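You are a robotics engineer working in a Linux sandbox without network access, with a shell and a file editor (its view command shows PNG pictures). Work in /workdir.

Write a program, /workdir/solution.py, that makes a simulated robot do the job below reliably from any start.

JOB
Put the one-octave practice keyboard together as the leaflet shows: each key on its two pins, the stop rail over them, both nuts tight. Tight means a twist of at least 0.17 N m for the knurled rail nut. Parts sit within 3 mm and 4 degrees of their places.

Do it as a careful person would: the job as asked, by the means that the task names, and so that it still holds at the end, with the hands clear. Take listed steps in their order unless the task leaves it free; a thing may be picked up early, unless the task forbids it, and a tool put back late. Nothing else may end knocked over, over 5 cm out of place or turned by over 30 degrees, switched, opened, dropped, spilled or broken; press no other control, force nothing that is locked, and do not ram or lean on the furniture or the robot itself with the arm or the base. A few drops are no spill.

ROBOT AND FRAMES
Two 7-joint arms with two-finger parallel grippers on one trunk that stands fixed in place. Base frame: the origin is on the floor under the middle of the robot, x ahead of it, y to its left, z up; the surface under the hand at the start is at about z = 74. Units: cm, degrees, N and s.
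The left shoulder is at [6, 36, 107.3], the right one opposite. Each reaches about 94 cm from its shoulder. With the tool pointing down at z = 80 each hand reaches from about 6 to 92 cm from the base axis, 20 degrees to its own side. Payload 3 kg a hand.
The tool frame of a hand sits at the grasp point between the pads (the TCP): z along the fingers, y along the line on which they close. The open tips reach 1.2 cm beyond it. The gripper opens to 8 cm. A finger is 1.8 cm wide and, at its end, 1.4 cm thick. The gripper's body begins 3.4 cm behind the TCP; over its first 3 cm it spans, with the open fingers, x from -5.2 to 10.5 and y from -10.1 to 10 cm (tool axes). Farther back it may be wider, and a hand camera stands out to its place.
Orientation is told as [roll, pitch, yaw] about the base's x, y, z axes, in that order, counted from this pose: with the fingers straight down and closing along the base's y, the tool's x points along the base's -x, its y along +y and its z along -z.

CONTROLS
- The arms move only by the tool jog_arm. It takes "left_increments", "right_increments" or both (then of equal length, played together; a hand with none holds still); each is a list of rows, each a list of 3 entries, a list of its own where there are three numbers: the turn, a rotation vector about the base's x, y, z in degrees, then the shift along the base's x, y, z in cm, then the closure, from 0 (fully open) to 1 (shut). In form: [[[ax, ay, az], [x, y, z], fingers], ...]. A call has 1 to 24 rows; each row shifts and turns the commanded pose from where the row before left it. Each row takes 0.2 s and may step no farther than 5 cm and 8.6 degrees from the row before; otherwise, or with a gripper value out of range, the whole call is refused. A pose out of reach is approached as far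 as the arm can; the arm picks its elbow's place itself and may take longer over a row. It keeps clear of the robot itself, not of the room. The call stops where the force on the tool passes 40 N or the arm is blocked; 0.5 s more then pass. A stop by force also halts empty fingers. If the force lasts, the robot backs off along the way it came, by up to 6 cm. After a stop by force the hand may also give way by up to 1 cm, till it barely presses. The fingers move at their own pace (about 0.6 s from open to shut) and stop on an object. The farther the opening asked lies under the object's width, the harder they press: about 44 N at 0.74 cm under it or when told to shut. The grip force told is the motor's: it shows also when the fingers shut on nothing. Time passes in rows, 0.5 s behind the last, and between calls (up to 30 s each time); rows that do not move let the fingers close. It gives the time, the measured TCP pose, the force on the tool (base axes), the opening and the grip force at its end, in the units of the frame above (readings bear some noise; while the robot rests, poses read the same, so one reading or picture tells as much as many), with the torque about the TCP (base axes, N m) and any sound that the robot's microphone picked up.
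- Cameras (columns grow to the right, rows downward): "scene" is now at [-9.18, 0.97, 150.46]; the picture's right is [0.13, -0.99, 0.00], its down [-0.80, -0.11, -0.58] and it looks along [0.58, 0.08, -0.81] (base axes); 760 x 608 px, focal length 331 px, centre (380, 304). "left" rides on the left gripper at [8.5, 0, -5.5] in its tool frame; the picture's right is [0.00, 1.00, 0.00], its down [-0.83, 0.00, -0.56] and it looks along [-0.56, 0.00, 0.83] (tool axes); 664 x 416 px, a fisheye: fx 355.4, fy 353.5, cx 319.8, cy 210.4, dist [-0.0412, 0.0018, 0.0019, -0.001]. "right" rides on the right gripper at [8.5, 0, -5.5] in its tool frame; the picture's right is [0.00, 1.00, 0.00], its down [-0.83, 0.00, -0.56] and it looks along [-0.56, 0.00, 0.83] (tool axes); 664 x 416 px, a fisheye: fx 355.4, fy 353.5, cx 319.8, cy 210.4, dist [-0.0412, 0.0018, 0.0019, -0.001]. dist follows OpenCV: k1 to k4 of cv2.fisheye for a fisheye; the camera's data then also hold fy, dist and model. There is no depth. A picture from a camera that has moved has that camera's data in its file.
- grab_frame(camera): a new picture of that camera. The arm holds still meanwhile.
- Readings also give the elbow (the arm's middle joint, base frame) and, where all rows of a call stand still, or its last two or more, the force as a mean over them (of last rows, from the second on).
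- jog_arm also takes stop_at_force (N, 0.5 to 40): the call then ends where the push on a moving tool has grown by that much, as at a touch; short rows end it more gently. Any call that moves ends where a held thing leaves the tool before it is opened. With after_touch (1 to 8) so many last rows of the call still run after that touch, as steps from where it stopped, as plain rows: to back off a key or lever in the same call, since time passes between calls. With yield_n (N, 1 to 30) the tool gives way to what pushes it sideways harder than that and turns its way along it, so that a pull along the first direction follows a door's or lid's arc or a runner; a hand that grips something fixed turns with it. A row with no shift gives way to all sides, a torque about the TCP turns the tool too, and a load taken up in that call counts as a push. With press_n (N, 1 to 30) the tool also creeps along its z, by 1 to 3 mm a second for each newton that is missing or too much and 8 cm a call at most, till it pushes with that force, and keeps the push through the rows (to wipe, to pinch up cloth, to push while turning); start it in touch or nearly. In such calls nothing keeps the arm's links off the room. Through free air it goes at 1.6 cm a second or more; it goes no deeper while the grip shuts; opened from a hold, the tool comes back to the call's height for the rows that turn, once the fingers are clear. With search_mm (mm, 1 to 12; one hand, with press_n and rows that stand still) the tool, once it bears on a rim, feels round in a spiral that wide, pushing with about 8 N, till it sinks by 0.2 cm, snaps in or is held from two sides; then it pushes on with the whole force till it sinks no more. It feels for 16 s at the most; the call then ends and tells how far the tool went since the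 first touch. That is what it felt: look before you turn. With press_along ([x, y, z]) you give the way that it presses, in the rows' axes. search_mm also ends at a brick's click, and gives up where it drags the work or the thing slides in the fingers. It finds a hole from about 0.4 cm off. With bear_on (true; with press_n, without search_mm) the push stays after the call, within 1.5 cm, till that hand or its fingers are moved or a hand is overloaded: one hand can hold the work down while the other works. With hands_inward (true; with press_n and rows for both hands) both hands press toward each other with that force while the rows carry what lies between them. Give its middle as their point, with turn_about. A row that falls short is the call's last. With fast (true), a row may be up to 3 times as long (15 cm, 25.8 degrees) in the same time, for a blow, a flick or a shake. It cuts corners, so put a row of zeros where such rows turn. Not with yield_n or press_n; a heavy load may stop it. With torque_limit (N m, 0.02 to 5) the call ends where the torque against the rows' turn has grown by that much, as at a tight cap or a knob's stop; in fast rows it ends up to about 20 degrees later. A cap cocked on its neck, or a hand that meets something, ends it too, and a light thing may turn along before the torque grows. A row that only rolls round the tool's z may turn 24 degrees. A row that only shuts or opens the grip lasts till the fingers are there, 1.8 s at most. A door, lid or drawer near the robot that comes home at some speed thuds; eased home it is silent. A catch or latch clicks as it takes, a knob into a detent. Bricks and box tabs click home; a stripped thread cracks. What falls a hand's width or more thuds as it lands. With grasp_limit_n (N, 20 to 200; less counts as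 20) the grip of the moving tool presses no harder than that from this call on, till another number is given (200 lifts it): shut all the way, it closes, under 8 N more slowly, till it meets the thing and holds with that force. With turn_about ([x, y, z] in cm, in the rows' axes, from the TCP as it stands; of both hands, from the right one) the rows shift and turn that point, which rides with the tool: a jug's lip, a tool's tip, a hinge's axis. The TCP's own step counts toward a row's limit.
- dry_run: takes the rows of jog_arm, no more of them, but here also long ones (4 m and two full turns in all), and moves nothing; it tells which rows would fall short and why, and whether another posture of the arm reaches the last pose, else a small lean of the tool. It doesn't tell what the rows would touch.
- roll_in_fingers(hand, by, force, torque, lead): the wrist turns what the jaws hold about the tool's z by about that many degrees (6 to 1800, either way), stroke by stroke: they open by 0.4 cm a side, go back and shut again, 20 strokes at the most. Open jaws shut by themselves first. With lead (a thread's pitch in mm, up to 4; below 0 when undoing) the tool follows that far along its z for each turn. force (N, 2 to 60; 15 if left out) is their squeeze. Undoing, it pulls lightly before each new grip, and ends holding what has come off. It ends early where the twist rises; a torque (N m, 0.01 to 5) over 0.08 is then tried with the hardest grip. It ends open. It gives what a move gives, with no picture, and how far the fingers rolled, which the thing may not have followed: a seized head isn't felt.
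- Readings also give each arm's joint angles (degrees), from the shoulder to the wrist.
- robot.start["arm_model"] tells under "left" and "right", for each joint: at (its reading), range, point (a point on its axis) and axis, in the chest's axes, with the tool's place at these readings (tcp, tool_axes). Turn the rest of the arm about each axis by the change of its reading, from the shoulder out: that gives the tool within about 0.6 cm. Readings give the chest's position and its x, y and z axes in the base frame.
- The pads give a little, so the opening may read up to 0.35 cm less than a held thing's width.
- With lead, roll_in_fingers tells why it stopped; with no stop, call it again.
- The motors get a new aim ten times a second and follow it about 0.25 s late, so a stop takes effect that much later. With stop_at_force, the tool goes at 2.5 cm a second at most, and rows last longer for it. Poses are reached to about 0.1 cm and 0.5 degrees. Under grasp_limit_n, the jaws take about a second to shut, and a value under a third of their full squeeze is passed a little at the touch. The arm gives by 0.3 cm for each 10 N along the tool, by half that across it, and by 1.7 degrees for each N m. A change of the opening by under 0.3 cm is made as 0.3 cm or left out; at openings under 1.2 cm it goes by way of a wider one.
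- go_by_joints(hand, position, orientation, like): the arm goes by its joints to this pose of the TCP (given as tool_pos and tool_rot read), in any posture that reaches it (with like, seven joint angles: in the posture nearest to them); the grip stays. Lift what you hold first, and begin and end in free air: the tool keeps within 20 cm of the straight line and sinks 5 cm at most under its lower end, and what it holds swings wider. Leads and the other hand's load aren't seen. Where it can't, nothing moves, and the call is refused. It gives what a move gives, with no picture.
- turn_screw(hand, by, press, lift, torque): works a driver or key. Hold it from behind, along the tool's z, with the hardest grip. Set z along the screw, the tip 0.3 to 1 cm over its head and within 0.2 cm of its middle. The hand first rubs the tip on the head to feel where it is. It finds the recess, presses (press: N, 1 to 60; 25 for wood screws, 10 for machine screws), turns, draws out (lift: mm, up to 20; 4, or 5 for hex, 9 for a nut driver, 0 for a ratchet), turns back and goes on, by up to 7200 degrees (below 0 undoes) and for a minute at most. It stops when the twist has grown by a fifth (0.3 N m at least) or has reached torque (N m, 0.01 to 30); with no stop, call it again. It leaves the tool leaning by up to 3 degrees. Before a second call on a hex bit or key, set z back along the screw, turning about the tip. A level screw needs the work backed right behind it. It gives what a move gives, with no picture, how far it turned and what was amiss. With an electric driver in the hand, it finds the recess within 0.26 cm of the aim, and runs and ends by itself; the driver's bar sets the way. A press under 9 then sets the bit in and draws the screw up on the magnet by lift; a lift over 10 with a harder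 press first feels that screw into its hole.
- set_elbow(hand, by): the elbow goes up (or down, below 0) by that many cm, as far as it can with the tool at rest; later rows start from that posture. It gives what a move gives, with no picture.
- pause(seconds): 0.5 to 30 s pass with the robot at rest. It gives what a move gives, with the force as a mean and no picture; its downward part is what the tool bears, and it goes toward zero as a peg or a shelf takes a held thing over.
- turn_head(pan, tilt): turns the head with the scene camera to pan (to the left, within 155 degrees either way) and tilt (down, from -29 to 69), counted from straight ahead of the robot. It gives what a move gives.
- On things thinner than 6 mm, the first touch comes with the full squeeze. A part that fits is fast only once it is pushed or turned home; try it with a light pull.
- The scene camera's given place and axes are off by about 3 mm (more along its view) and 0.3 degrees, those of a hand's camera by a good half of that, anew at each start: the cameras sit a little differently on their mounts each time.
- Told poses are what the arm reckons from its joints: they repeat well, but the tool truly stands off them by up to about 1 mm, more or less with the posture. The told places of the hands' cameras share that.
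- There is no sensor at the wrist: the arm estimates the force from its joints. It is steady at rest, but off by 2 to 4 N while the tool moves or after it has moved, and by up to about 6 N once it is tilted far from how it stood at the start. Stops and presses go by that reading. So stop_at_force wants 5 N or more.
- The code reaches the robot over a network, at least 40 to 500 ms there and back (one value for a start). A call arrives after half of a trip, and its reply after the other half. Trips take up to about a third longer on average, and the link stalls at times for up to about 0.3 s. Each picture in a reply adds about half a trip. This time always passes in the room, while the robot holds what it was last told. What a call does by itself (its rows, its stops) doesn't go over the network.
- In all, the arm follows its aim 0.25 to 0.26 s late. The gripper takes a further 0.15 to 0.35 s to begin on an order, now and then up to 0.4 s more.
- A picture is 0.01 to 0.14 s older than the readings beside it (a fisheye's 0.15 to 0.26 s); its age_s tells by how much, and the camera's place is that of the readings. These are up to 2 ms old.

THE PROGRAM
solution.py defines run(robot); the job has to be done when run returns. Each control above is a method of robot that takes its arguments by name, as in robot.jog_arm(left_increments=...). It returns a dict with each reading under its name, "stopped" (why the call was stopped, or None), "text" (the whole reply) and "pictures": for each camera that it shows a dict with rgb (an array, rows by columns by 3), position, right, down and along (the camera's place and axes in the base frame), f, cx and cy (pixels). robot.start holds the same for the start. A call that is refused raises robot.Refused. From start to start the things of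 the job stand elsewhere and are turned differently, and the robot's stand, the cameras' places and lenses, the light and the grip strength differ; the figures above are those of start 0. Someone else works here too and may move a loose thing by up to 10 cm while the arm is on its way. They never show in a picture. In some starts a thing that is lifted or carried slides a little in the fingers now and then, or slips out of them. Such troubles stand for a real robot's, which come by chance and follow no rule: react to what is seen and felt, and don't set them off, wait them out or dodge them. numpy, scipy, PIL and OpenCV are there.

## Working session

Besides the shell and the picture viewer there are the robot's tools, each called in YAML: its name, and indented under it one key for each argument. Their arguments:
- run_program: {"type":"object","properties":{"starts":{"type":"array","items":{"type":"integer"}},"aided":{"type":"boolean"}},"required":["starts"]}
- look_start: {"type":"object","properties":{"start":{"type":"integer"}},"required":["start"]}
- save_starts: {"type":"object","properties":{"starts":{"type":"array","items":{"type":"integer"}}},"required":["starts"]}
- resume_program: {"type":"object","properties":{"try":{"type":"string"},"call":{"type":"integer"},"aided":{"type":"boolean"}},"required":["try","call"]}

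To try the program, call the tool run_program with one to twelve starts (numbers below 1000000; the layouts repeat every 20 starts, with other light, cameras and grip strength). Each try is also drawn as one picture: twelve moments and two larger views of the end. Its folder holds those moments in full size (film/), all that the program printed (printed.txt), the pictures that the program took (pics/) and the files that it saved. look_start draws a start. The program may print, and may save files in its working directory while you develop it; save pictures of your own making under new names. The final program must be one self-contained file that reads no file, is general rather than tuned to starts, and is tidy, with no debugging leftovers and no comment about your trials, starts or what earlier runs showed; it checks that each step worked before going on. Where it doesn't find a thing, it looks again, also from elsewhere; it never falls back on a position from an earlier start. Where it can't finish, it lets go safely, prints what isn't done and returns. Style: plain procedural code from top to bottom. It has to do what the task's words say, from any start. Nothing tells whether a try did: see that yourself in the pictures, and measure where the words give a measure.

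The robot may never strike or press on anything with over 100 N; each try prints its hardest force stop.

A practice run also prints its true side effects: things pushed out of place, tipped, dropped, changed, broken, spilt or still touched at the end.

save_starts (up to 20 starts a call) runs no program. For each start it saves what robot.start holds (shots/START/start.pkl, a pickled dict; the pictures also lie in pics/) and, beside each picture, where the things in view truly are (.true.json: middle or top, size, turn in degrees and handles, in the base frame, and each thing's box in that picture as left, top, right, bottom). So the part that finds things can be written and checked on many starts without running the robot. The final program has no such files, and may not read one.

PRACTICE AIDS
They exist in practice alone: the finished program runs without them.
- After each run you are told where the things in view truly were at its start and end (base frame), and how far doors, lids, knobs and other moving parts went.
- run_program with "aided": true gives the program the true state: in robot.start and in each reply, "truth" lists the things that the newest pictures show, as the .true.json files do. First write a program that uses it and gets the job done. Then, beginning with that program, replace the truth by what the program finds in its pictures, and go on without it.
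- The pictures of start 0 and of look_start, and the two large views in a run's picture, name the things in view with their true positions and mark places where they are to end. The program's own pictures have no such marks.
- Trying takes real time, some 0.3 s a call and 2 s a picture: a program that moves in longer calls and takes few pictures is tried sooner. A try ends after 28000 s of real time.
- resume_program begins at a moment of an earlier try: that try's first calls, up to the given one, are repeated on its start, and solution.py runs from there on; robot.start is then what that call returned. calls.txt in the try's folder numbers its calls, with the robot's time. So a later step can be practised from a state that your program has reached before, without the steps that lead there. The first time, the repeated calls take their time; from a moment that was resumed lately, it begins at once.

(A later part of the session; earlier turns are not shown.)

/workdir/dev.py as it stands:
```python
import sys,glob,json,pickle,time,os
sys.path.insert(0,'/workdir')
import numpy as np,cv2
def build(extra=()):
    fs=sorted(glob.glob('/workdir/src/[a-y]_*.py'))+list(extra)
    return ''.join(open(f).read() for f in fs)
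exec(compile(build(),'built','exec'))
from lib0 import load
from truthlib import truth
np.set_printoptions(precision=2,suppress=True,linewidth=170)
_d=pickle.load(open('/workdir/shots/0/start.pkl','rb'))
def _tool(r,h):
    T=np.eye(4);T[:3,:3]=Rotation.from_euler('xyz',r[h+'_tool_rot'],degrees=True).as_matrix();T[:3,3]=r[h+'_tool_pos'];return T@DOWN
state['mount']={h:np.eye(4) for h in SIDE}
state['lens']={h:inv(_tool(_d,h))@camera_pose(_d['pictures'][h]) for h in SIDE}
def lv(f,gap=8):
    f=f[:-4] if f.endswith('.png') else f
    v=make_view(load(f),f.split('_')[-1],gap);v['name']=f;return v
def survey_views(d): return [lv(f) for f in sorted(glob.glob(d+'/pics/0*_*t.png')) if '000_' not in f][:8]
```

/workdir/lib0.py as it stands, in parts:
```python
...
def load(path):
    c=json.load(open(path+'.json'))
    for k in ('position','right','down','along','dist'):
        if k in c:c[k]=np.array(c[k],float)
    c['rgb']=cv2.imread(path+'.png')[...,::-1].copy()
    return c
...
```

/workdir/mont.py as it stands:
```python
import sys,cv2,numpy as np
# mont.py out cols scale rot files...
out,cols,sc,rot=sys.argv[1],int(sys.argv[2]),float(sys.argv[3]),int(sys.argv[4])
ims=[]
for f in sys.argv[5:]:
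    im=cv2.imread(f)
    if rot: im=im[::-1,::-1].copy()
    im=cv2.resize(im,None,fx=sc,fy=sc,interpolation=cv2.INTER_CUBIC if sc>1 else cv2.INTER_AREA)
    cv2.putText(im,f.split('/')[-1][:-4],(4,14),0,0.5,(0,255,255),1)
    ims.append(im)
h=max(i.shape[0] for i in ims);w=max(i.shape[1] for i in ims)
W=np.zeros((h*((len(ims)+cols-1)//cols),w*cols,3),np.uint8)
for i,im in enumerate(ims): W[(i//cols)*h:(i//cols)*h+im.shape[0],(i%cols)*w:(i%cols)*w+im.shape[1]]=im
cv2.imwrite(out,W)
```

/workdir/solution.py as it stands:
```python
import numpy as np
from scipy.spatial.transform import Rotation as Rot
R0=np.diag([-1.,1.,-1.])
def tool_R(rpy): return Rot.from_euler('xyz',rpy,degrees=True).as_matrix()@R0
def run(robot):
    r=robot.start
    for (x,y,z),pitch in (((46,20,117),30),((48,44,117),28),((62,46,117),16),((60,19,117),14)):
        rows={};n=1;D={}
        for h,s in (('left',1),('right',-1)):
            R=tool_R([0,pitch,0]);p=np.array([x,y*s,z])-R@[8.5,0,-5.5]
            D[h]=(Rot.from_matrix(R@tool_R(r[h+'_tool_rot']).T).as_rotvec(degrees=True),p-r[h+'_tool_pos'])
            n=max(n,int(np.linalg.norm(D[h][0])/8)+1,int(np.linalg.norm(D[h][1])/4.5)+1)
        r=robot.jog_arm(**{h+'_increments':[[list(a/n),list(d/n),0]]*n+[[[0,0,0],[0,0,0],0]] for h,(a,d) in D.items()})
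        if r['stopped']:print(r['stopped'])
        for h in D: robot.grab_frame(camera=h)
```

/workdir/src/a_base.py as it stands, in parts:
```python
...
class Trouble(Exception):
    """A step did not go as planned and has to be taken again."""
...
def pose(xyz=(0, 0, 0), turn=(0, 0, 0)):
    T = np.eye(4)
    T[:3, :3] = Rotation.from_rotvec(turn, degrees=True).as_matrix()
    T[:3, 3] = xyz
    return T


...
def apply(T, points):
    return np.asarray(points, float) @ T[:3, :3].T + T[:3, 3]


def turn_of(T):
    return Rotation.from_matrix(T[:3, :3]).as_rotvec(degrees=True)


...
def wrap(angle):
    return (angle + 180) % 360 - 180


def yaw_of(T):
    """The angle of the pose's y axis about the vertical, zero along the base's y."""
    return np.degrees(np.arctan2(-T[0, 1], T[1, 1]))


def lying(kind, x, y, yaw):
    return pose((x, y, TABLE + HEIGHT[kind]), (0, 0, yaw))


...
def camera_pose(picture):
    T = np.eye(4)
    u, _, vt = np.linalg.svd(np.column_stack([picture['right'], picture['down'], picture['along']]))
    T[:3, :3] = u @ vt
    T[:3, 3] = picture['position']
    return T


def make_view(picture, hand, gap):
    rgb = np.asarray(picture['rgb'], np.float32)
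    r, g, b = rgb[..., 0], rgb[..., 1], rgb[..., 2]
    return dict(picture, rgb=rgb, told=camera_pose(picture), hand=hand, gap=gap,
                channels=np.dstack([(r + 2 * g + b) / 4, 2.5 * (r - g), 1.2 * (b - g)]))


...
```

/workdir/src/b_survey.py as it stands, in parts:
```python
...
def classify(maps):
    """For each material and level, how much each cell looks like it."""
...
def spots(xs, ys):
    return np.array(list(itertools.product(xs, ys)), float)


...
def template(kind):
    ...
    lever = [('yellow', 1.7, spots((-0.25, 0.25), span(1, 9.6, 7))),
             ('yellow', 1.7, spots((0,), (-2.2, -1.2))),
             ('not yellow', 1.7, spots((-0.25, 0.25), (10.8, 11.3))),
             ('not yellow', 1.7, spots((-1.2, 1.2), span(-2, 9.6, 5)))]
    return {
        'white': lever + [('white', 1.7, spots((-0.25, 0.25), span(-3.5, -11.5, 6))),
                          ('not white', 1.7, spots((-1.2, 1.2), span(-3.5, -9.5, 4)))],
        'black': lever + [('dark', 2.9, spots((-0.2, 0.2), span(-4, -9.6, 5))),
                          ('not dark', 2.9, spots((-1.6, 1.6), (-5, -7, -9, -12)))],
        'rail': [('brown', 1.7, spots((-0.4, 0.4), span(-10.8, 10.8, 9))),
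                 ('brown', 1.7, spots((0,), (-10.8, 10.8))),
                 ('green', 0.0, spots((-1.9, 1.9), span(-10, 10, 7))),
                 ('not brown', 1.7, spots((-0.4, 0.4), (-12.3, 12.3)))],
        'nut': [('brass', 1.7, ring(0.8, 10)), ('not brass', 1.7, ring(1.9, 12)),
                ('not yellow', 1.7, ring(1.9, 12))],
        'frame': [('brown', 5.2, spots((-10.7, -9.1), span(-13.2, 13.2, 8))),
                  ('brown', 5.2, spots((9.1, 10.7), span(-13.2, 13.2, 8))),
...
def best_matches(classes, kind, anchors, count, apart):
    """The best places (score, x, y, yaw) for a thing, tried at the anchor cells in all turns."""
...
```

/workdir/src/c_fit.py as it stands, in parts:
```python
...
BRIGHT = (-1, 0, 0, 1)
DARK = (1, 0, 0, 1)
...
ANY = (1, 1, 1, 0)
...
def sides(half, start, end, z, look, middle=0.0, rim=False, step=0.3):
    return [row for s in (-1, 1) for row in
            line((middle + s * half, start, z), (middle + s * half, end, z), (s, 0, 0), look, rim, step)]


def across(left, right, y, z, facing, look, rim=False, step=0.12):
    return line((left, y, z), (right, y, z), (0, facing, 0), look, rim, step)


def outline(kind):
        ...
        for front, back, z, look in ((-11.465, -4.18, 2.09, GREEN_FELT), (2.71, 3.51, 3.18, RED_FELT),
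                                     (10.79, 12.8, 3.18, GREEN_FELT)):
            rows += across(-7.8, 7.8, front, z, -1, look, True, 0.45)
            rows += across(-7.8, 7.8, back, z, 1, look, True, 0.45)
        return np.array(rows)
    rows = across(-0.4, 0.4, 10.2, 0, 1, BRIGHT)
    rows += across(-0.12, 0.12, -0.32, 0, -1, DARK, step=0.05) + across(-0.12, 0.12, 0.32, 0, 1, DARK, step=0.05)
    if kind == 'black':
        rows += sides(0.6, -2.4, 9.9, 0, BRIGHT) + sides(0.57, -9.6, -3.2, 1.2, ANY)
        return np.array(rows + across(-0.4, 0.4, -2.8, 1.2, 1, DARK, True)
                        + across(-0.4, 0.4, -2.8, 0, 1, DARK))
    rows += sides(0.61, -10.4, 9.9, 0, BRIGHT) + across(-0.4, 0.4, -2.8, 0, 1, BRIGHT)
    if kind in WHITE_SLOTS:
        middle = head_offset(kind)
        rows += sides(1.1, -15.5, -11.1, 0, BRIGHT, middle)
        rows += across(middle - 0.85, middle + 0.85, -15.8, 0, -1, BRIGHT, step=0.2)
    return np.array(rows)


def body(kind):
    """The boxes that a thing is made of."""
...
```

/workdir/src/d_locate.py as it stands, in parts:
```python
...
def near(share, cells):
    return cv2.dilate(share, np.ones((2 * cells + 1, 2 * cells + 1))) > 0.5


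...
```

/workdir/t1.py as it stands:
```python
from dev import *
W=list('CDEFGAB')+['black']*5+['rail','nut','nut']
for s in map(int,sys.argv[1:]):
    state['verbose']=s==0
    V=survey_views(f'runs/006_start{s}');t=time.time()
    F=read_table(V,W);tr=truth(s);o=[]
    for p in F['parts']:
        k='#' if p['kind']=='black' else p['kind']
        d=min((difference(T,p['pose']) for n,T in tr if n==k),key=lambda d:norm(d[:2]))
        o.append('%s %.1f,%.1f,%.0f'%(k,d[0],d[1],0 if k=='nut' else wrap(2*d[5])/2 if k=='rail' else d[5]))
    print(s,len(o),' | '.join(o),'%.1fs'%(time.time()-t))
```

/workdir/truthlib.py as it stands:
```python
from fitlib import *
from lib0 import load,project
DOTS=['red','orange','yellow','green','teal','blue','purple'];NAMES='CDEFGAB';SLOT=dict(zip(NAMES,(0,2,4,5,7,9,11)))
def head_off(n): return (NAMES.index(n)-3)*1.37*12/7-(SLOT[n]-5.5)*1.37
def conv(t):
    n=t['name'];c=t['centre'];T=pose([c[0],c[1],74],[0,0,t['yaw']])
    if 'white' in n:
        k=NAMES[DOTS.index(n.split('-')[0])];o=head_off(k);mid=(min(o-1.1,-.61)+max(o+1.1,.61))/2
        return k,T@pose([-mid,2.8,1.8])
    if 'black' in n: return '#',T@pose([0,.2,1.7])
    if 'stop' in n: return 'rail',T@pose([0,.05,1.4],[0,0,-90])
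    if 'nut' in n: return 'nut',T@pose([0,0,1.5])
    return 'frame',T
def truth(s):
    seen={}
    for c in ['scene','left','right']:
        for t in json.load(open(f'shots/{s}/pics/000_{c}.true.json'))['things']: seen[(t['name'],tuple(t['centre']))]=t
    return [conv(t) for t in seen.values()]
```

```bash
cd /workdir && python - <<'EOF'
s=open('src/b_survey.py').read()
s=s.replace("""('not dark', 2.9, spots((-1.6, 1.6), (-5, -7, -9, -12)))],""","""('not yellow', 1.7, spots((0,), (-3.6, -4.4))),
                          ('not dark', 2.9, spots((-2.2, 0, 2.2), (-12.6,)))],""")
open('src/b_survey.py','w').write(s)
s=open('src/c_fit.py').read()
s=s.replace("""        rows += sides(0.6, -2.4, 9.9, 0, BRIGHT) + sides(0.57, -9.6, -3.2, 1.2, ANY)
        return np.array(rows + across(-0.4, 0.4, -2.8, 1.2, 1, DARK, True)
                        + across(-0.4, 0.4, -2.8, 0, 1, DARK))
""","""        return np.array(rows + sides(0.6, -2.4, 9.9, 0, BRIGHT))
""")
open('src/c_fit.py','w').write(s)
EOF
cat > src/e_move.py <<'EOF'

# ---------------------------------------------------------------- moving the arms

SHOULDER_HEIGHT = 107.3
ARM_REACH = 70.3
WRIST_RANGE = (-197, 107)
TRAVEL_HEIGHT = TABLE + 11.0


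def call(control, **arguments):
    state['reply'] = getattr(state['robot'], control)(**arguments)
    return state['reply']


def tool(hand):
    T = np.eye(4)
    T[:3, :3] = Rotation.from_euler('xyz', state['reply'][hand + '_tool_rot'], degrees=True).as_matrix()
    T[:3, 3] = state['reply'][hand + '_tool_pos']
    return T @ DOWN


def gap(hand):
    return state['reply'][hand + '_finger_gap']


def look(hand):
    return make_view(state['robot'].grab_frame(camera=hand)['pictures'][hand], hand, gap(hand))


def tool_in(view):
    """The tool's pose when the picture was taken."""
    return view['told'] @ inv(state['lens'][view['hand']])


def hand_pose(xyz, heading=0.0, pitch=0.0):
    return pose(xyz, (0, 0, heading)) @ pose(turn=(0, pitch, 0)) @ DOWN


def camera_at(hand, xyz, heading=0.0, pitch=0.0):
    """The tool pose that puts the hand's camera at a point."""
    return hand_pose(xyz, heading, pitch) @ pose(-state['lens'][hand][:3, 3])


def raised(T, by):
    return pose((0, 0, by)) @ T


def wrist_offset(hand, T):
    """From the shoulder to where the forearm meets the tool's axis."""
    return apply(T, (0, 0, -21.0)) - (6.0, 36.0 * SIDE[hand], SHOULDER_HEIGHT)


def bearing(hand, T):
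    offset = wrist_offset(hand, T)
    return np.degrees(np.arctan2(offset[1], offset[0]))


def wrist_angle(hand, T):
    """The last joint's angle at this tool pose."""
    middle = np.mean(WRIST_RANGE)
    return middle + wrap(SIDE[hand] * (yaw_of(T) - bearing(hand, T)) - middle)


def heading_of(hand, T):
    """The tool's yaw, counted on through the wrist's whole range."""
    return bearing(hand, T) + SIDE[hand] * wrist_angle(hand, T)


def spare_reach(hand, T):
    """How much farther than this pose the arm could stretch; below zero where it cannot get there."""
    offset = wrist_offset(hand, T)
    axial = offset @ T[:3, 2]
    stretch = np.hypot(axial, np.sqrt(offset @ offset - axial ** 2) - 8.8)
    return ARM_REACH - stretch if WRIST_RANGE[0] < wrist_angle(hand, T) < WRIST_RANGE[1] else -9.0


def line_of_poses(hand, start, end, step=4.0):
    """Poses from start to end that turn the way the wrist can."""
    first, last = heading_of(hand, start), heading_of(hand, end)
    tilt = pose(turn=(0, 0, -first)) @ start
    tilting = turn_of(pose(turn=(0, 0, -last)) @ end @ inv(tilt))
    count = int(max(norm(end[:3, 3] - start[:3, 3]) / step, np.hypot(last - first, norm(tilting)) / 7.5)) + 1
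    poses = []
    for t in np.linspace(0, 1, count + 1):
        T = pose(turn=(0, 0, first + t * (last - first))) @ pose(turn=t * tilting) @ tilt
        T[:3, 3] = start[:3, 3] + t * (end[:3, 3] - start[:3, 3])
        poses.append(T)
    return poses


def rows_through(hand, targets, step):
    rows, closure = [], 1 - state['opening'][hand] / OPEN
    for start, end in zip([tool(hand)] + targets, targets):
        poses = line_of_poses(hand, start, end, step)
        rows += [[turn_of(B @ inv(A)).tolist(), (B - A)[:3, 3].tolist(), closure] for A, B in zip(poses, poses[1:])]
    return rows + [[[0, 0, 0], [0, 0, 0], closure]]


def move(hand, *targets, step=4.0, touch=None):
    """Moves through the poses. With touch (N) it tells whether it got there untouched."""
    rows = rows_through(hand, list(targets), step)
    for first in range(0, len(rows), 24):
        arguments = {hand + '_increments': rows[first:first + 24]}
        if touch:
            arguments['stop_at_force'] = touch
        stopped = call('jog_arm', **arguments)['stopped']
        note('STOP', stopped) if stopped else None
        if stopped and touch:
            return False
        if stopped:
            raise Trouble(f'the {hand} arm was stopped: {stopped}')
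    if norm(tool(hand)[:3, 3] - targets[-1][:3, 3]) > 1.0:
        raise Trouble(f'the {hand} arm fell short')
    return True


def set_fingers(hand, opening):
    state['opening'][hand] = opening
    call('jog_arm', **{hand + '_increments': [[[0, 0, 0], [0, 0, 0], 1 - opening / OPEN]] * 5})


def park(hand):
    home = hand_pose((35, 58 * SIDE[hand], 108))
    if norm(tool(hand)[:3, 3] - home[:3, 3]) > 2:
        state['opening'][hand] = OPEN
        travel(hand, home)


def other(hand):
    return 'left' if hand == 'right' else 'right'


# ---------------------------------------------------------------- keeping clear

def hand_boxes(opening):
    """The hand as boxes in the tool's axes; each reaches far back, which covers the way in."""
    boxes = [((-2.2, -10.2, -20), (2.2, 10.2, -3.4)), ((-3.3, -10.3, -20), (3.3, 10.3, -5.0)),
             ((-5.4, -3, -20), (10.6, 3, -3.5)), ((-7, -7, -30), (7, 7, -12))]
    for end in np.arange(TIP, -2.4, -0.35):
        thickness = min(2.65, 1.42 + (TIP - end + 0.2) * 0.35)
        for side in (1, -1):
            ys = sorted((side * opening / 2, side * (opening / 2 + thickness)))
            boxes.append(((-0.95, ys[0], -20), (0.95, ys[1], end)))
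    return np.array(boxes)


def top_points(kind, T):
    """Points along the upper edges of a thing."""
    if kind == 'leaflet':
        across_up = spots(np.arange(-21.5, 21.6, 1), np.arange(0, 31, 1.5))
        front = np.c_[across_up[:, 0], across_up[:, 1] * 0.5, across_up[:, 1] * 0.866]
        return apply(T, np.vstack([front, front * (1, -1, 1) + (0, 31, 0)]))
    points = []
    for low, high in body(kind):
        xs, ys = (np.linspace(low[i], high[i], int((high[i] - low[i]) / 0.6) + 2) for i in (0, 1))
        points += [(x, y, high[2]) for x, y in np.vstack([spots(xs, ys[[0, -1]]), spots(xs[[0, -1]], ys)])]
    return apply(T, points)


def obstacles(but=None):
    things = [('frame', state['frame']), ('leaflet', state['leaflet'])] + seated()
    things += [(part['kind'], part['pose']) for part in state['parts'] if part is not but]
    return np.vstack([top_points(kind, T) for kind, T in things])


def seated():
    return [(kind, state['frame'] @ T) for kind, T in state['fitted']]


def clearance(boxes, T, points):
    """The least distance from the points to the boxes at T, up to 3 cm."""
    boxes, local = np.asarray(boxes, float), apply(inv(T), points)
    local = local[((local > boxes[:, 0].min(0) - 3) & (local < boxes[:, 1].max(0) + 3)).all(1)]
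    outside = np.maximum(boxes[:, 0] - local[:, None], local[:, None] - boxes[:, 1])
    return (norm(np.maximum(outside, 0), axis=2) + np.minimum(outside.max(2), 0)).min(initial=3.0)


def lowest(boxes, T):
    corners = [corner for low, high in boxes for corner in itertools.product(*zip(low, high))]
    return apply(T, corners)[:, 2].min()


def travel(hand, goal, load=None):
    """Goes up, over and down to the goal, and does its turning where the leaflet leaves room."""
    start, boxes = tool(hand), hand_boxes(state['opening'][hand])
    leaflet = top_points('leaflet', state['leaflet']) if 'leaflet' in state else np.zeros((0, 3))
    ends = [raised(T, max(0, TRAVEL_HEIGHT - T[2, 3])) for T in (start, goal)]
    routes = []
    for back in (0, 6, 12, 18, 24):
        route = [pose((-np.clip(T[0, 3] - 38, 0, back), 0, 0)) @ T for T in ends]
        route = [ends[0], *route, ends[1]]
        poses = [T for A, B in zip(route, route[1:]) for T in line_of_poses(hand, A, B)[1:]]
        room = min(clearance(boxes, T, leaflet) for T in poses)
        if load:
            room = min([room] + [clearance(body(load['kind']), T @ load['held'], leaflet) for T in poses])
        routes.append((min(room, 2.0) - 0.01 * back, route))
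        if room > 2:
            break
    route = [start] + max(routes, key=lambda entry: entry[0])[1]
    move(hand, *[B for A, B in zip(route, route[1:]) if norm(A - B) > 0.05 and norm(B - goal) > 0.05], goal)

EOF
cat > src/f_plan.py <<'EOF'

# ---------------------------------------------------------------- choosing a grip

WIDTH = {'black': 1.2, 'rail': 1.7, 'nut': 2.5, **{name: 1.22 for name in WHITE_SLOTS}}


def grip_pose(grip, rolled=True):
    """The tool's pose in the part's axes. A rolled grip rights the part as the fingers close."""
    return (pose((0, grip['along'], -grip['depth']), (0, 0, grip['spin']))
            @ pose(turn=(grip['roll'] * rolled, 0, 0)) @ pose(turn=(0, grip['pitch'], 0))
            @ DOWN @ pose((0, 0, -TIP)))


def grips(kind):
    """The ways to take a part, the plainest first."""
    if kind == 'nut':
        places = [(0, spin, 0) for spin in range(0, 360, 15)]
    elif kind == 'rail':
        places = [(-s * along, 90 * s, abs(along - 4)) for s in (1, -1) for along in (3.5, 4, 5, 6)]
    else:
        places = [(along, spin, 0.4 * abs(along - 3.5) + 5 * (spin < 0))
                  for along in (1.8, 2.6, 3.5, 4.5, 5.5, 6.5, 7.5) for spin in (90, -90)]
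    leans = [(0, 0, 0)] + [(0, s * a, 1 + a / 4) for s in (1, -1) for a in (8, 15, 22, 30)]
    leans += [(s * a, 0, 1 + a / 3) for s in (1, -1) for a in (6, 10, 13, 16, 20)]
    options = [dict(along=along, spin=spin, roll=roll, pitch=pitch, depth=depth, opening=WIDTH[kind] + play,
                    cost=cost + more + 8 * (1 - depth) + 2 * (1 - play))
               for along, spin, cost in places for roll, pitch, more in leans
               for depth in (1.0, 0.7) for play in (1.0, 0.55)]
    return sorted(options, key=lambda grip: grip['cost'])


def grip_penalty(hand, grip, T, points):
    """How poor the grip is for a part that lies at T; infinite where it won't do."""
    at = T @ grip_pose(grip)
    reach = min(spare_reach(hand, at), spare_reach(hand, raised(at, 9)))
    if reach < 0:
        return np.inf
    boxes = hand_boxes(grip['opening'])
    room = min(clearance(boxes, at, points), lowest(boxes, at) - TABLE + 0.2)
    return 25 * max(0.55 - room, 0) + 50 * max(0.1 - room, 0) + max(1.5 - reach, 0) if room > -0.15 else np.inf


def seats(kind, where):
    """The poses in the frame's axes that the part may end in."""
    if kind == 'nut':
        return [pose((STUD_X * where, STUD_Y, CHEEK_TOP + 1.4 + 1.5), (0, 0, spin)) for spin in range(0, 360, 30)]
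    if kind == 'rail':
        return [pose((0, STUD_Y, CHEEK_TOP + 1.4), (0, 0, -90))]
    return [pose(((where - 5.5) * PITCH, BALANCE_Y, KEY_BED + HEIGHT[kind]))]


def seat_for(hand, kind, where, grip):
    """The seat that this grip can bring the part to, or None."""
    if kind == 'nut' and (grip['roll'] or grip['pitch'] or grip['depth'] < 1):
        return None
    options = []
    for seat in seats(kind, where):
        at = state['frame'] @ seat @ grip_pose(grip, False)
        if min(spare_reach(hand, raised(at, by)) for by in (0, 6)) > 0.5:
            options.append((abs(wrist_angle(hand, at) + 45), seat))
    return min(options, key=lambda option: option[0])[1] if options else None


def best_grip(hand, kind, T, points, allowed):
    """The cheapest allowed grip on a part at T, with its cost."""
    best, best_cost = None, np.inf
    for grip in grips(kind):
        if grip['cost'] >= best_cost:
            break
        cost = grip['cost'] + grip_penalty(hand, grip, T, points)
        if kind == 'nut':
            cost += abs(wrist_angle(hand, T @ grip_pose(grip)) + 45) / 200
        if cost < best_cost and allowed(grip):
            best, best_cost = grip, cost
    return best_cost, best


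def direct_plans(part, where, T, points):
    """For each hand, the best grip that takes the part from T straight to its seat."""
    plans = []
    for hand in SIDE:
        cost, grip = best_grip(hand, part['kind'], T, points, lambda g: seat_for(hand, part['kind'], where, g) is not None)
        if grip:
            plans.append(dict(part=part, hand=hand, grip=grip, rest=None, cost=cost - 0.05 * SIDE[hand] * T[1, 3]))
    return plans


def resting_places(part, points):
    """Free places among the things on the table, the roomiest and most central first."""
    kind, hull = part['kind'], state['table']
    flat = points[points[:, 2] < TABLE + 12] * (1, 1, 0)
    places = []
    for x, y in spots(np.arange(36, 80, 3), np.arange(-54, 55, 3)):
        for yaw in (0,) if kind == 'nut' else (-90, 0, 90, 180):
            T = lying(kind, x, y, yaw_of(state['frame']) + 90 + yaw)
            ends = apply(T, [corner for box in body(kind) for corner in box])
            if all(cv2.pointPolygonTest(hull, (float(p[0]), float(p[1])), False) > 0 for p in ends):
                room = clearance(body(kind), T, flat + (0, 0, TABLE + 0.5))
                if room > 2.5:
                    places.append((np.hypot(x - 52, y) / 10 + (yaw != -90) - 2 * room, T))
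    return [T for _, T in sorted(places, key=lambda place: place[0])]


def plan_by_way_of_the_table(part, where, points):
    """A grip that brings the part to a free place from where it can be taken to its seat."""
    kind, plans = part['kind'], []
    for rest in resting_places(part, points)[:40]:
        onward = min((plan['cost'] for plan in direct_plans(part, where, rest, points)), default=np.inf)
        if onward > 4:
            continue
        for hand in SIDE:
            def fits(grip):
                return grip_penalty(hand, dict(grip, roll=0), rest, points) < 3
            cost, grip = best_grip(hand, kind, part['pose'], points, fits)
            if grip:
                plans.append(dict(part=part, hand=hand, grip=grip, rest=rest, cost=cost + 10))
        if plans:
            break
    return plans


def make_plan(kind, where):
    """Chooses which part to take, with which hand and grip."""
    parts = [part for part in state['parts'] if part['kind'] == kind]
    plans = [plan for part in parts for plan in direct_plans(part, where, part['pose'], obstacles(part))]
    if min((plan['cost'] for plan in plans), default=np.inf) > 14:
        plans += [plan for part in parts for plan in plan_by_way_of_the_table(part, where, obstacles(part))]
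    if not plans:
        raise Trouble(f'no way to take the {kind}')
    return min(plans, key=lambda plan: plan['cost'])

EOF
cat >> dev.py <<'EOF'
def note(*a): pass
ORDER=[('C',0),('D',2),('E',4),('black',1),('black',3),('F',5),('G',7),('A',9),('B',11),('black',6),('black',8),('black',10),('rail',0),('nut',-1),('nut',1)]
EOF
cat > t2.py <<'EOF'
from dev import *
for s in map(int,sys.argv[1:]):
    tr=truth(s);t=time.time()
    state['frame']=[T for n,T in tr if n=='frame'][0]
    state['parts']=[dict(kind='black' if n=='#' else n,pose=T) for n,T in tr if n!='frame']
    if os.path.exists(f'tmp/map{s}.pkl'):
        C=classify(pickle.load(open(f'tmp/map{s}.pkl','rb')))
        state['leaflet']=lying('leaflet',*best_matches(C,'leaflet',near(C['pale',0.],1)&near(C['green',0.],1),1,8)[0][1:])
    else: state['leaflet']=lying('leaflet',state['frame'][0,3]+31,state['frame'][1,3],-90)
    state['fitted']=[]
    state['table']=cv2.convexHull(np.vstack([top_points(p['kind'],p['pose']) for p in state['parts']]+[top_points('frame',state['frame'])])[:,:2].astype(np.float32))
    o=[]
    for kind,where in ORDER:
        for k in range(3):
            try: p=make_plan(kind,where)
            except Trouble as e: o.append('FAIL '+kind);break
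            g=p['grip']
            if g['cost']>1.5 or p['rest'] is not None or p['cost']>2:o.append('%s%s c%.0f a%.1f s%d r%d p%d d%.1f o%.1f%s'%(kind,p['hand'][0],p['cost'],g['along'],g['spin'],g['roll'],g['pitch'],g['depth'],g['opening'],'' if p['rest'] is None else ' rest%s'%p['rest'][:2,3]))
            if p['rest'] is None:
                state['parts']=[q for q in state['parts'] if q is not p['part']];state['fitted'].append((kind,seat_for(p['hand'],kind,where,g)));break
            p['part']['pose']=p['rest']
    print(s,' | '.join(o),'%.0fs'%(time.time()-t),flush=True)
EOF
python t1.py 1 6 9 4 5| cut -c1-400 | sed 's/.*B[^#]*#/#/'; timeout 550 python t2.py $(seq 0 19)
```

```text
# 0.4,0.1,1 | # -0.3,0.0,0 | # 0.2,0.4,1 | # 0.3,-0.3,1 | rail -0.3,-0.4,-0 | nut -0.3,0.2,0 | nut -0.4,-0.0,0 4.5s
# -0.0,-0.2,-0 | # 0.1,-0.1,-0 | # 0.1,-0.1,-0 | # -0.0,0.2,-0 | # 0.2,-0.1,0 | rail 0.2,-0.1,0 | nut 0.0,0.0,0 | nut -0.3,-0.2,0 5.0s
# 0.2,-0.1,0 | # 0.2,0.1,0 | # -0.2,0.0,-0 | # 0.2,0.1,-1 | # 0.2,-0.1,-0 | rail 0.1,0.2,-0 | nut 0.1,-0.2,0 | nut 0.1,0.2,0 5.1s
# 0.1,-0.1,-0 | # -0.1,0.1,1 | # 0.1,-0.1,-0 | # -0.0,0.2,-0 | # 0.0,-0.0,0 | rail 0.1,0.2,0 | nut 0.0,0.1,0 | nut -0.1,0.2,0 4.4s
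# 0.1,-0.1,-0 | # 0.0,-0.1,0 | # -0.0,-0.1,-0 | # -0.0,-0.2,-1 | # -0.2,-0.0,-0 | rail 0.1,-0.1,0 | nut 0.1,-0.1,0 | nut -0.2,-0.0,0 3.7s
0 Cl c1 a5.5 s90 r0 p0 d1.0 o1.8 | El c2 a3.5 s90 r0 p0 d0.7 o2.2 | Br c1 a3.5 s90 r0 p-8 d1.0 o2.2 | blackr c14 a3.5 s90 r20 p0 d0.7 o1.8 19s
1 El c2 a5.5 s90 r0 p0 d0.7 o2.2 | Br c1 a3.5 s90 r0 p0 d0.7 o2.2 | blackr c3 a2.6 s90 r6 p0 d1.0 o2.2 3s
2 Cl c10 a1.8 s90 r10 p0 d1.0 o1.8 | El c3 a3.5 s90 r-6 p0 d1.0 o2.2 | Br c1 a3.5 s90 r0 p0 d0.7 o2.2 | blackl c2 a3.5 s90 r-6 p0 d1.0 o2.2 | blackr c6 a7.5 s-90 r0 p0 d1.0 o2.2 5s
3 El c14 a3.5 s90 r6 p0 d0.7 o2.2 | Gr c16 a1.8 s90 r16 p0 d1.0 o1.8 | blackr c2 a3.5 s-90 r0 p0 d1.0 o2.2 | blackl c2 a3.5 s90 r-6 p0 d1.0 o2.2 7s
4 Cl c4 a3.5 s90 r10 p0 d1.0 o1.8 | Dr c14 a1.8 s-90 r0 p15 d1.0 o1.8 | El c-0 a7.5 s90 r0 p0 d1.0 o2.2 | blackl c1 a3.5 s90 r-6 p0 d1.0 o2.2 | Fl c2 a3.5 s-90 r0 p0 d1.0 o2.2 | blackr c3 a3.5 s-90 r0 p0 d1.0 o2.2 | blackl c5 a7.5 s90 r-6 p0 d1.0 o2.2 | nutr c20 a0.0 s75 r0 p22 d0.7 o3.5 rest[51. -6.] | nutl c39 a0.0 s15 r10 p0 d0.7 o3.5 rest[51. -9.] 78s
5 El c1 a3.5 s90 r0 p0 d0.7 o2.2 | Fl c2 a3.5 s-90 r0 p0 d1.0 o2.2 | Br c2 a3.5 s90 r0 p0 d0.7 o2.2 | blackr c6 a3.5 s90 r10 p0 d1.0 o1.8 | blackl c12 a1.8 s90 r-16 p0 d0.7 o2.2 | nutr c9 a0.0 s120 r0 p0 d1.0 o3.5 12s
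6 Cl c4 a4.5 s90 r10 p0 d1.0 o2.2 | El c1 a3.5 s90 r0 p0 d0.7 o2.2 | blackl c2 a3.5 s90 r-6 p0 d1.0 o2.2 | blackr c3 a4.5 s90 r-6 p0 d1.0 o2.2 | nutl c10 a0.0 s210 r0 p0 d1.0 o3.5 12s
7 El c11 a3.5 s90 r-16 p0 d1.0 o1.8 | blackl c2 a3.5 s90 r-6 p0 d1.0 o2.2 | blackr c3 a3.5 s90 r6 p0 d1.0 o2.2 | raill c15 a4.0 s-90 r-6 p0 d0.7 o2.7 rest[ 54. -12.] | railr c2 a4.0 s-90 r0 p0 d1.0 o2.7 | nutr c5 a0.0 s60 r0 p0 d1.0 o3.5 8s
8 Cl c3 a3.5 s-90 r0 p0 d1.0 o2.2 | El c9 a3.5 s-90 r10 p0 d1.0 o2.2 | Br c3 a6.5 s90 r0 p0 d0.7 o2.2 | blackr c2 a3.5 s90 r6 p0 d1.0 o2.2 | raill c4 a-4.0 s90 r6 p0 d0.7 o2.7 | nutr c17 a0.0 s45 r0 p-8 d0.7 o3.5 rest[ 51. -12.] 31s
9 Cl c5 a1.8 s90 r10 p0 d1.0 o1.8 | El c2 a3.5 s90 r-6 p0 d1.0 o2.2 | Gr c2 a3.5 s90 r-6 p0 d1.0 o2.2 | Br c7 a7.5 s90 r0 p0 d1.0 o2.2 | blackr c3 a7.5 s90 r6 p0 d1.0 o2.2 6s
10 El c3 a3.5 s90 r-6 p0 d1.0 o2.2 | Br c2 a5.5 s90 r0 p0 d0.7 o2.2 | blackr c-0 a7.5 s90 r0 p0 d1.0 o2.2 | blackr c8 a7.5 s90 r10 p0 d1.0 o1.8 8s
11 El c6 a1.8 s90 r10 p0 d0.7 o2.2 | Fl c2 a3.5 s-90 r0 p0 d1.0 o2.2 | Br c3 a3.5 s90 r6 p0 d1.0 o2.2 6s
12 El c1 a3.5 s90 r0 p0 d0.7 o2.2 | Br c1 a3.5 s90 r0 p0 d0.7 o2.2 | blackl c2 a3.5 s90 r-6 p0 d1.0 o2.2 | blackr c2 a3.5 s90 r6 p0 d1.0 o2.2 | raill c13 a-4.0 s90 r0 p30 d0.7 o2.7 | nutr c21 a0.0 s195 r0 p-22 d0.7 o3.5 rest[ 51. -21.] 77s
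13 El c1 a3.5 s90 r0 p0 d0.7 o2.2 | blackl c2 a3.5 s90 r0 p0 d0.7 o2.2 | Br c15 a2.6 s90 r0 p0 d0.7 o1.8 | blackl c2 a3.5 s-90 r0 p0 d1.0 o2.2 | blackr c4 a7.5 s90 r-6 p0 d1.0 o2.2 | raill c5 a-4.0 s90 r-6 p0 d0.7 o2.7 11s
14 Dr c7 a4.5 s90 r0 p0 d0.7 o1.8 | El c7 a2.6 s90 r-13 p0 d1.0 o1.8 | Fl c2 a3.5 s-90 r0 p0 d1.0 o2.2 | blackl c2 a3.5 s90 r-6 p0 d1.0 o2.2 | blackr c3 a4.5 s90 r6 p0 d1.0 o2.2 4s
15 El c2 a5.5 s90 r0 p0 d0.7 o2.2 | Fl c2 a3.5 s-90 r0 p0 d1.0 o2.2 | Br c1 a3.5 s90 r0 p0 d0.7 o2.2 | blackl c2 a3.5 s90 r-6 p0 d1.0 o2.2 3s
16 Cl c3 a4.5 s90 r6 p0 d1.0 o2.2 | El c5 a3.5 s90 r-10 p0 d1.0 o1.8 | blackl c2 a3.5 s90 r-6 p0 d1.0 o2.2 | blackr c2 a4.5 s90 r6 p0 d1.0 o2.2 | raill c3 a-4.0 s90 r0 p-8 d1.0 o2.7 3s
17 El c1 a3.5 s90 r0 p0 d0.7 o2.2 | Br c2 a3.5 s90 r0 p0 d0.7 o2.2 | blackl c2 a3.5 s90 r-6 p0 d1.0 o2.2 | blackl c6 a3.5 s90 r10 p0 d0.7 o2.2 7s
18 El c2 a3.5 s90 r0 p0 d0.7 o2.2 | blackr c10 a7.5 s90 r13 p0 d0.7 o2.2 | nutl c7 a0.0 s45 r0 p0 d1.0 o3.5 16s
19 El c2 a3.5 s90 r6 p0 d1.0 o2.2 | Br c2 a3.5 s90 r6 p0 d1.0 o2.2 | blackl c2 a3.5 s90 r-6 p0 d1.0 o2.2 | blackr c3 a1.8 s90 r6 p0 d1.0 o1.8 | raill c20 a-4.0 s90 r10 p0 d0.7 o2.2 rest[54. 15.] 13s
```

```bash
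cd /workdir && cat > mk.py <<'EOF'
import sys,glob
fs=sorted(glob.glob('/workdir/src/[a-y]_*.py'))+sys.argv[1:]
open('/workdir/solution.py','w').write(''.join(open(f).read() for f in fs))
EOF
cat > tmp/x1.py <<'EOF'
def note(*a): print(*a)
def run(robot):
    state.update(robot=robot,reply=robot.start,opening={'left':8.,'right':8.},mount={h:np.eye(4) for h in SIDE})
    state['lens']={h:inv(tool(h))@camera_pose(robot.start['pictures'][h]) for h in SIDE}
    F=lying('frame',45.4,.9,-89)
    park('right');h='left'
    state['opening'][h]=0
    def L(x,y,tipz,spin=0): return F@pose((x,y,tipz),(0,0,spin))@DOWN@pose((0,0,-TIP))
    def rep(t):
        p=apply(inv(F)@tool(h),(0,0,TIP));print(t,p.round(2),state['reply'][h+'_wrist_force'])
    travel(h,L(-9.9,18.5,7))
    for s in (1.0,1.8,2.4,3.0,3.6,4.2):
        move(h,L(-9.9,17.5,5.2-s));move(h,L(-9.9,15.0,5.2-s),touch=5,step=.15);rep('s=%.1f'%s)
        move(h,L(-9.9,17.5,5.2-s))
    for k in (4,7,9):
        move(h,L(-9.9,14+k,1.8));move(h,L(-9.9,14+k,.15),touch=6,step=.15);rep('k=%d'%k);move(h,L(-9.9,14+k,1.8))
    park('left');h='right'
    state['opening'][h]=3.6
    travel(h,hand_pose((54.5,-26.6,80),0));move(h,hand_pose((54.5,-26.6,75.7),0),touch=8);set_fingers(h,0);print('gap',gap(h))
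    S=apply(F,(STUD_X,STUD_Y,STUD_TOP+.5+1.2))
    travel(h,hand_pose(S+[0,0,.5],50));look(h)
    move(h,hand_pose(S+[0,0,.5],50))
    move(h,hand_pose(S-[0,0,1],50),touch=6,step=.1);rep('nut');look(h)
    for i in range(5):
        r=call('roll_in_fingers',hand=h,by=1440,force=15,torque=.3,lead=1.0);rep('roll');print(r['time'],r['text'][:420].replace('\n',' '),[k for k in r if 'left' not in k and 'right' not in k]);look(h)
        if r['stopped']:break
    print(r['text'])
EOF
python mk.py tmp/x1.py
```

```text
(no output)
```

run_program:
  starts: [0]
  aided: true

```text
start 0: the program crashed; ended at 51 s after 27 calls; force stops 1, the hardest at 40 N; side effects: none; picture: runs/007_start0/film.png
truly, at the start (base frame, cm): keyboard frame middle [45.4, 0.9, 78.0], turned -89.0 degrees; yellow-dotted white key middle [44.4, 17.6, 74.9], turned -85.0 degrees; black key middle [55.1, 23.3, 75.4], turned -84.0 degrees; blue-dotted white key middle [45.2, 28.9, 74.9], turned -89.0 degrees; red-dotted white key middle [43.1, 35.7, 74.9], turned -91.0 degrees; black key middle [48.2, 39.9, 75.4], turned -90.0 degrees; green-dotted white key middle [45.2, 54.3, 74.9], turned -152.0 degrees; black key middle [47.1, -13.0, 75.4], turned -90.0 degrees; purple-dotted white key middle [53.8, -47.4, 74.9], turned 93.0 degrees; black key middle [45.9, -22.1, 75.4], turned -86.0 degrees; orange-dotted white key middle [63.3, -30.5, 74.9], turned -171.0 degrees; black key middle [40.4, -31.1, 75.4], turned -83.0 degrees; teal-dotted white key middle [44.9, -37.7, 74.9], turned -83.0 degrees; key stop rail middle [73.1, 36.8, 74.7], turned -45.0 degrees; knurled rail nut middle [54.5, -26.6, 74.7], turned 169.0 degrees; knurled rail nut middle [54.9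, -17.3, 74.7], turned 33.0 degrees
truly, at the end (base frame, cm): keyboard frame middle [45.1, 0.9, 78.0], turned -88.0 degrees; yellow-dotted white key middle [44.4, 17.6, 74.9], turned -85.0 degrees; black key middle [55.1, 23.3, 75.4], turned -84.0 degrees; blue-dotted white key middle [45.2, 28.9, 74.9], turned -89.0 degrees; red-dotted white key middle [43.1, 35.7, 74.9], turned -91.0 degrees; black key middle [48.2, 39.9, 75.4], turned -90.0 degrees; green-dotted white key middle [45.2, 54.3, 74.9], turned -152.0 degrees; black key middle [47.1, -13.0, 75.4], turned -90.0 degrees; purple-dotted white key middle [53.8, -47.4, 74.9], turned 93.0 degrees; black key middle [45.9, -22.1, 75.4], turned -86.0 degrees; orange-dotted white key middle [63.3, -30.5, 74.9], turned -171.0 degrees; black key middle [40.4, -31.1, 75.4], turned -83.0 degrees; teal-dotted white key middle [44.9, -37.7, 74.9], turned -83.0 degrees; key stop rail middle [73.1, 36.8, 74.7], turned -45.0 degrees; knurled rail nut middle [54.5, -26.6, 74.7], turned 169.0 degrees; knurled rail nut middle [54.9, -17.3, 74.7], turned 33.0 degrees
 asked; the commanded pose now lies on the row's line, as far along as the tool got
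s=1.0 [-9.94 15.34  4.27] [0.2, 0.1, -0.3]
STOP stopped in row 18 (left hand): the force on the tool changed by as much as was asked; the commanded pose now lies on the row's line, as far along as the tool got
s=1.8 [-9.89 15.26  3.56] [-1.8, -0.5, -0.8]
STOP stopped in row 15 (left hand): the force on the tool changed by as much as was asked; the commanded pose now lies on the row's line, as far along as the tool got
s=2.4 [-9.79 15.72  2.84] [-0.8, 0.4, -1.4]
STOP stopped in row 13 (left hand): the force on the tool changed by as much as was asked; the commanded pose now lies on the row's line, as far along as the tool got
s=3.0 [-9.89 16.05  2.28] [-0.2, 0.0, -0.2]
STOP stopped in row 11 (left hand): the force on the tool changed by as much as was asked; the commanded pose now lies on the row's line, as far along as the tool got
s=3.6 [-9.96 16.21  1.62] [0.7, -0.4, -0.4]
STOP stopped in row 12 (left hand): the force on the tool changed by as much as was asked; the commanded pose now lies on the row's line, as far along as the tool got
s=4.2 [-9.93 16.16  1.05] [-0.4, 0.3, -0.4]
STOP stopped in row 11 (left hand): the force on the tool changed by as much as was asked; the commanded pose now lies on the row's line, as far along as the tool got
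k=4 [-9.83 18.02  0.65] [-0.6, 0.6, 1.2]
STOP stopped in row 11 (left hand): the force on the tool changed by as much as was asked; the commanded pose now lies on the row's line, as far along as the tool got
k=7 [-9.94 21.    0.63] [-1.5, 0.8, 0.9]
STOP stopped in row 2 (left hand): the force on the tool passed its limit at 40 N (the readings are from after the stop); the commanded pose is now the measured one
Traceback (most recent call last):
  File "solution.py", line 862, in run
    move(h,L(-9.9,14+k,1.8));move(h,L(-9.9,14+k,.15),touch=6,step=.15);rep('k=%d'%k);move(h,L(-9.9,14+k,1.8))
    ~~~~^^^^^^^^^^^^^^^^^^^^
  File "solution.py", line 625, in move
    raise Trouble(f'the {hand} arm was stopped: {stopped}')
<run_path>.Trouble: the left arm was stopped: stopped in row 2 (left hand): the force on the tool passed its limit at 40 N (the readings are from after the stop); the commanded pose is now the measured one
```

```bash
cd /workdir && python - <<'EOF'
s=open('tmp/x1.py').read()
a=s.index("    travel(h,L(-9.9,18.5,7))");b=s.index("    park('left')")
s=s[:a]+s[b:]
s=s.replace("def note(*a): print(*a)","def note(*a): print(*[str(x)[:60] for x in a])").replace("    print(r['text'])\n","")
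open('tmp/x1.py','w').write(s)
s=open('src/e_move.py').read()
s=s.replace("""    for end in np.arange(TIP, -2.4, -0.35):
        thickness = min(2.65, 1.42 + (TIP - end + 0.2) * 0.35)
        for side in (1, -1):
            ys = sorted((side * opening / 2, side * (opening / 2 + thickness)))
            boxes.append(((-0.95, ys[0], -20), (0.95, ys[1], end)))
""","""    for above_tip, thickness in ((0, 1.43), (1.7, 1.65), (2.0, 1.9), (2.3, 2.15), (2.7, 2.4), (3.1, 2.62)):
        for side in (1, -1):
            ys = sorted((side * opening / 2, side * (opening / 2 + thickness)))
            boxes.append(((-0.95, ys[0], -20), (0.95, ys[1], TIP - above_tip)))
""").replace("((-2.2, -10.2, -20), (2.2, 10.2, -3.4))","((-2.2, -10.2, -20), (2.2, 10.2, -3.3))")
open('src/e_move.py','w').write(s)
EOF
python mk.py tmp/x1.py
```

```text
(no output)
```

run_program:
  starts: [0]
  aided: true

```text
start 0: the program ran to its end; ended at 197 s after 16 calls; force stops 0; side effects: none; picture: runs/008_start0/film.png
truly, at the start (base frame, cm): keyboard frame middle [45.4, 0.9, 78.0], turned -89.0 degrees; yellow-dotted white key middle [44.4, 17.6, 74.9], turned -85.0 degrees; black key middle [55.1, 23.3, 75.4], turned -84.0 degrees; blue-dotted white key middle [45.2, 28.9, 74.9], turned -89.0 degrees; red-dotted white key middle [43.1, 35.7, 74.9], turned -91.0 degrees; black key middle [48.2, 39.9, 75.4], turned -90.0 degrees; green-dotted white key middle [45.2, 54.3, 74.9], turned -152.0 degrees; black key middle [47.1, -13.0, 75.4], turned -90.0 degrees; purple-dotted white key middle [53.8, -47.4, 74.9], turned 93.0 degrees; black key middle [45.9, -22.1, 75.4], turned -86.0 degrees; orange-dotted white key middle [63.3, -30.5, 74.9], turned -171.0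 degrees; black key middle [40.4, -31.1, 75.4], turned -83.0 degrees; teal-dotted white key middle [44.9, -37.7, 74.9], turned -83.0 degrees; key stop rail middle [73.1, 36.8, 74.7], turned -45.0 degrees; knurled rail nut middle [54.5, -26.6, 74.7], turned 169.0 degrees; knurled rail nut middle [54.9, -17.3, 74.7], turned 33.0 degrees
truly, at the end (base frame, cm): keyboard frame middle [45.2, 0.5, 78.0], turned -90.0 degrees; yellow-dotted white key middle [44.4, 17.6, 74.9], turned -85.0 degrees; black key middle [55.1, 23.3, 75.4], turned -84.0 degrees; blue-dotted white key middle [45.2, 28.9, 74.9], turned -89.0 degrees; red-dotted white key middle [43.1, 35.7, 74.9], turned -91.0 degrees; black key middle [48.2, 39.9, 75.4], turned -90.0 degrees; green-dotted white key middle [45.2, 54.3, 74.9], turned -152.0 degrees; black key middle [47.1, -13.0, 75.4], turned -90.0 degrees; purple-dotted white key middle [53.8, -47.4, 74.9], turned 93.0 degrees; black key middle [45.9, -22.1, 75.4], turned -86.0 degrees; orange-dotted white key middle [63.3, -30.5, 74.9], turned -171.0 degrees; black key middle [40.4, -31.1, 75.4], turned -83.0 degrees; teal-dotted white key middle [44.9, -37.7, 74.9], turned -83.0 degrees; key stop rail middle [73.1, 36.8, 74.7], turned -45.0 degrees; knurled rail nut middle [46.1, -9.4, 81.4], turned -129.0 degrees; knurled rail nut middle [54.9, -17.3, 74.7], turned 33.0 degrees
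gap 2.55
STOP stopped in row 14 (right hand): the force on the tool change
nut [9.9  0.96 7.85] [0.3, 0.0, 2.6]
roll [10.12  0.77  7.43] [0.7, -1.9, 1.4]
88.8 time: 88.8 left_tool_pos: [34.9, 57.96, 107.98] left_tool_rot: [0.0, 0.0, 0.0] left_wrist_force: [-0.7, 1.1, 1.1] left_mean force: [-0.5, 0.97, 1.0] left_torque: [-0.17, -0.07, -0.03] left_finger_gap: 8.0 left_gripper_force: 0.1 left_joint angles: [-15.6, -35.6, -19.6, 149.4, -12.4, 65.2, -26.5] left_elbow: [-6.4, 35.4, 137.51] right_tool_pos: [46.36, -9.21, 82.63] right_tool_rot: [-0.8, -0.3, -110.7] right_wrist_for ['stopped', 'text', 'time', 'chest position', 'chest axes', 'head pan, tilt', 'fingers rolled', 'strokes', 'truth', 'pictures']
roll [10.3   0.57  7.18] [-0.5, -1.3, 1.4]
153.7 time: 153.7 left_tool_pos: [34.9, 57.96, 107.98] left_tool_rot: [0.0, 0.0, 0.0] left_wrist_force: [-0.7, 1.4, -0.6] left_mean force: [-0.54, 1.36, -0.71] left_torque: [-0.11, -0.05, -0.06] left_finger_gap: 8.0 left_gripper_force: 0.1 left_joint angles: [-15.6, -35.6, -19.6, 149.4, -12.4, 65.2, -26.5] left_elbow: [-6.4, 35.4, 137.51] right_tool_pos: [46.17, -9.4, 82.38] right_tool_rot: [-1.1, 0.1, -111.4] right_wrist_ ['stopped', 'text', 'time', 'chest position', 'chest axes', 'head pan, tilt', 'fingers rolled', 'strokes', 'truth', 'pictures']
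roll [10.21  0.55  7.11] [0.6, -0.2, 1.9]
196.7 time: 196.7 left_tool_pos: [34.9, 57.96, 107.98] left_tool_rot: [0.0, 0.0, 0.0] left_wrist_force: [-1.0, 0.4, -0.9] left_mean force: [-1.03, 0.33, -0.88] left_torque: [-0.07, -0.17, -0.05] left_finger_gap: 8.0 left_gripper_force: 0.1 left_joint angles: [-15.6, -35.6, -19.6, 149.4, -12.4, 65.2, -26.5] left_elbow: [-6.4, 35.4, 137.51] right_tool_pos: [46.15, -9.31, 82.31] right_tool_rot: [0.9, 0.3, 48.6] right_wrist_fo ['stopped', 'text', 'time', 'chest position', 'chest axes', 'head pan, tilt', 'fingers rolled', 'strokes', 'truth', 'pictures']
```

```bash
cd /workdir && cat runs/008_start0/calls.txt; ls runs/008_start0/pics; python mont.py tmp/m.png 2 1 0 $(ls runs/008_start0/pics/0*_right.png | tail -5 | sed -n '1p;2p;3p;5p')
```

```text
1 3.0 s jog_arm
2 5.8 s jog_arm
3 9.2 s jog_arm
4 11.8 s jog_arm
5 14.0 s jog_arm
6 17.0 s jog_arm
7 17.2 s grab_frame
8 18.3 s jog_arm
9 21.8 s jog_arm
10 21.9 s grab_frame
11 88.8 s roll_in_fingers
12 89.0 s grab_frame
13 153.7 s roll_in_fingers
14 153.8 s grab_frame
15 196.7 s roll_in_fingers
16 196.9 s grab_frame
000_left.json
000_left.png
000_right.json
000_right.png
000_scene.json
000_scene.png
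010_right.json
010_right.png
013_right.json
013_right.png
016_right.json
016_right.png
019_right.json
019_right.png
022_right.json
022_right.png
```

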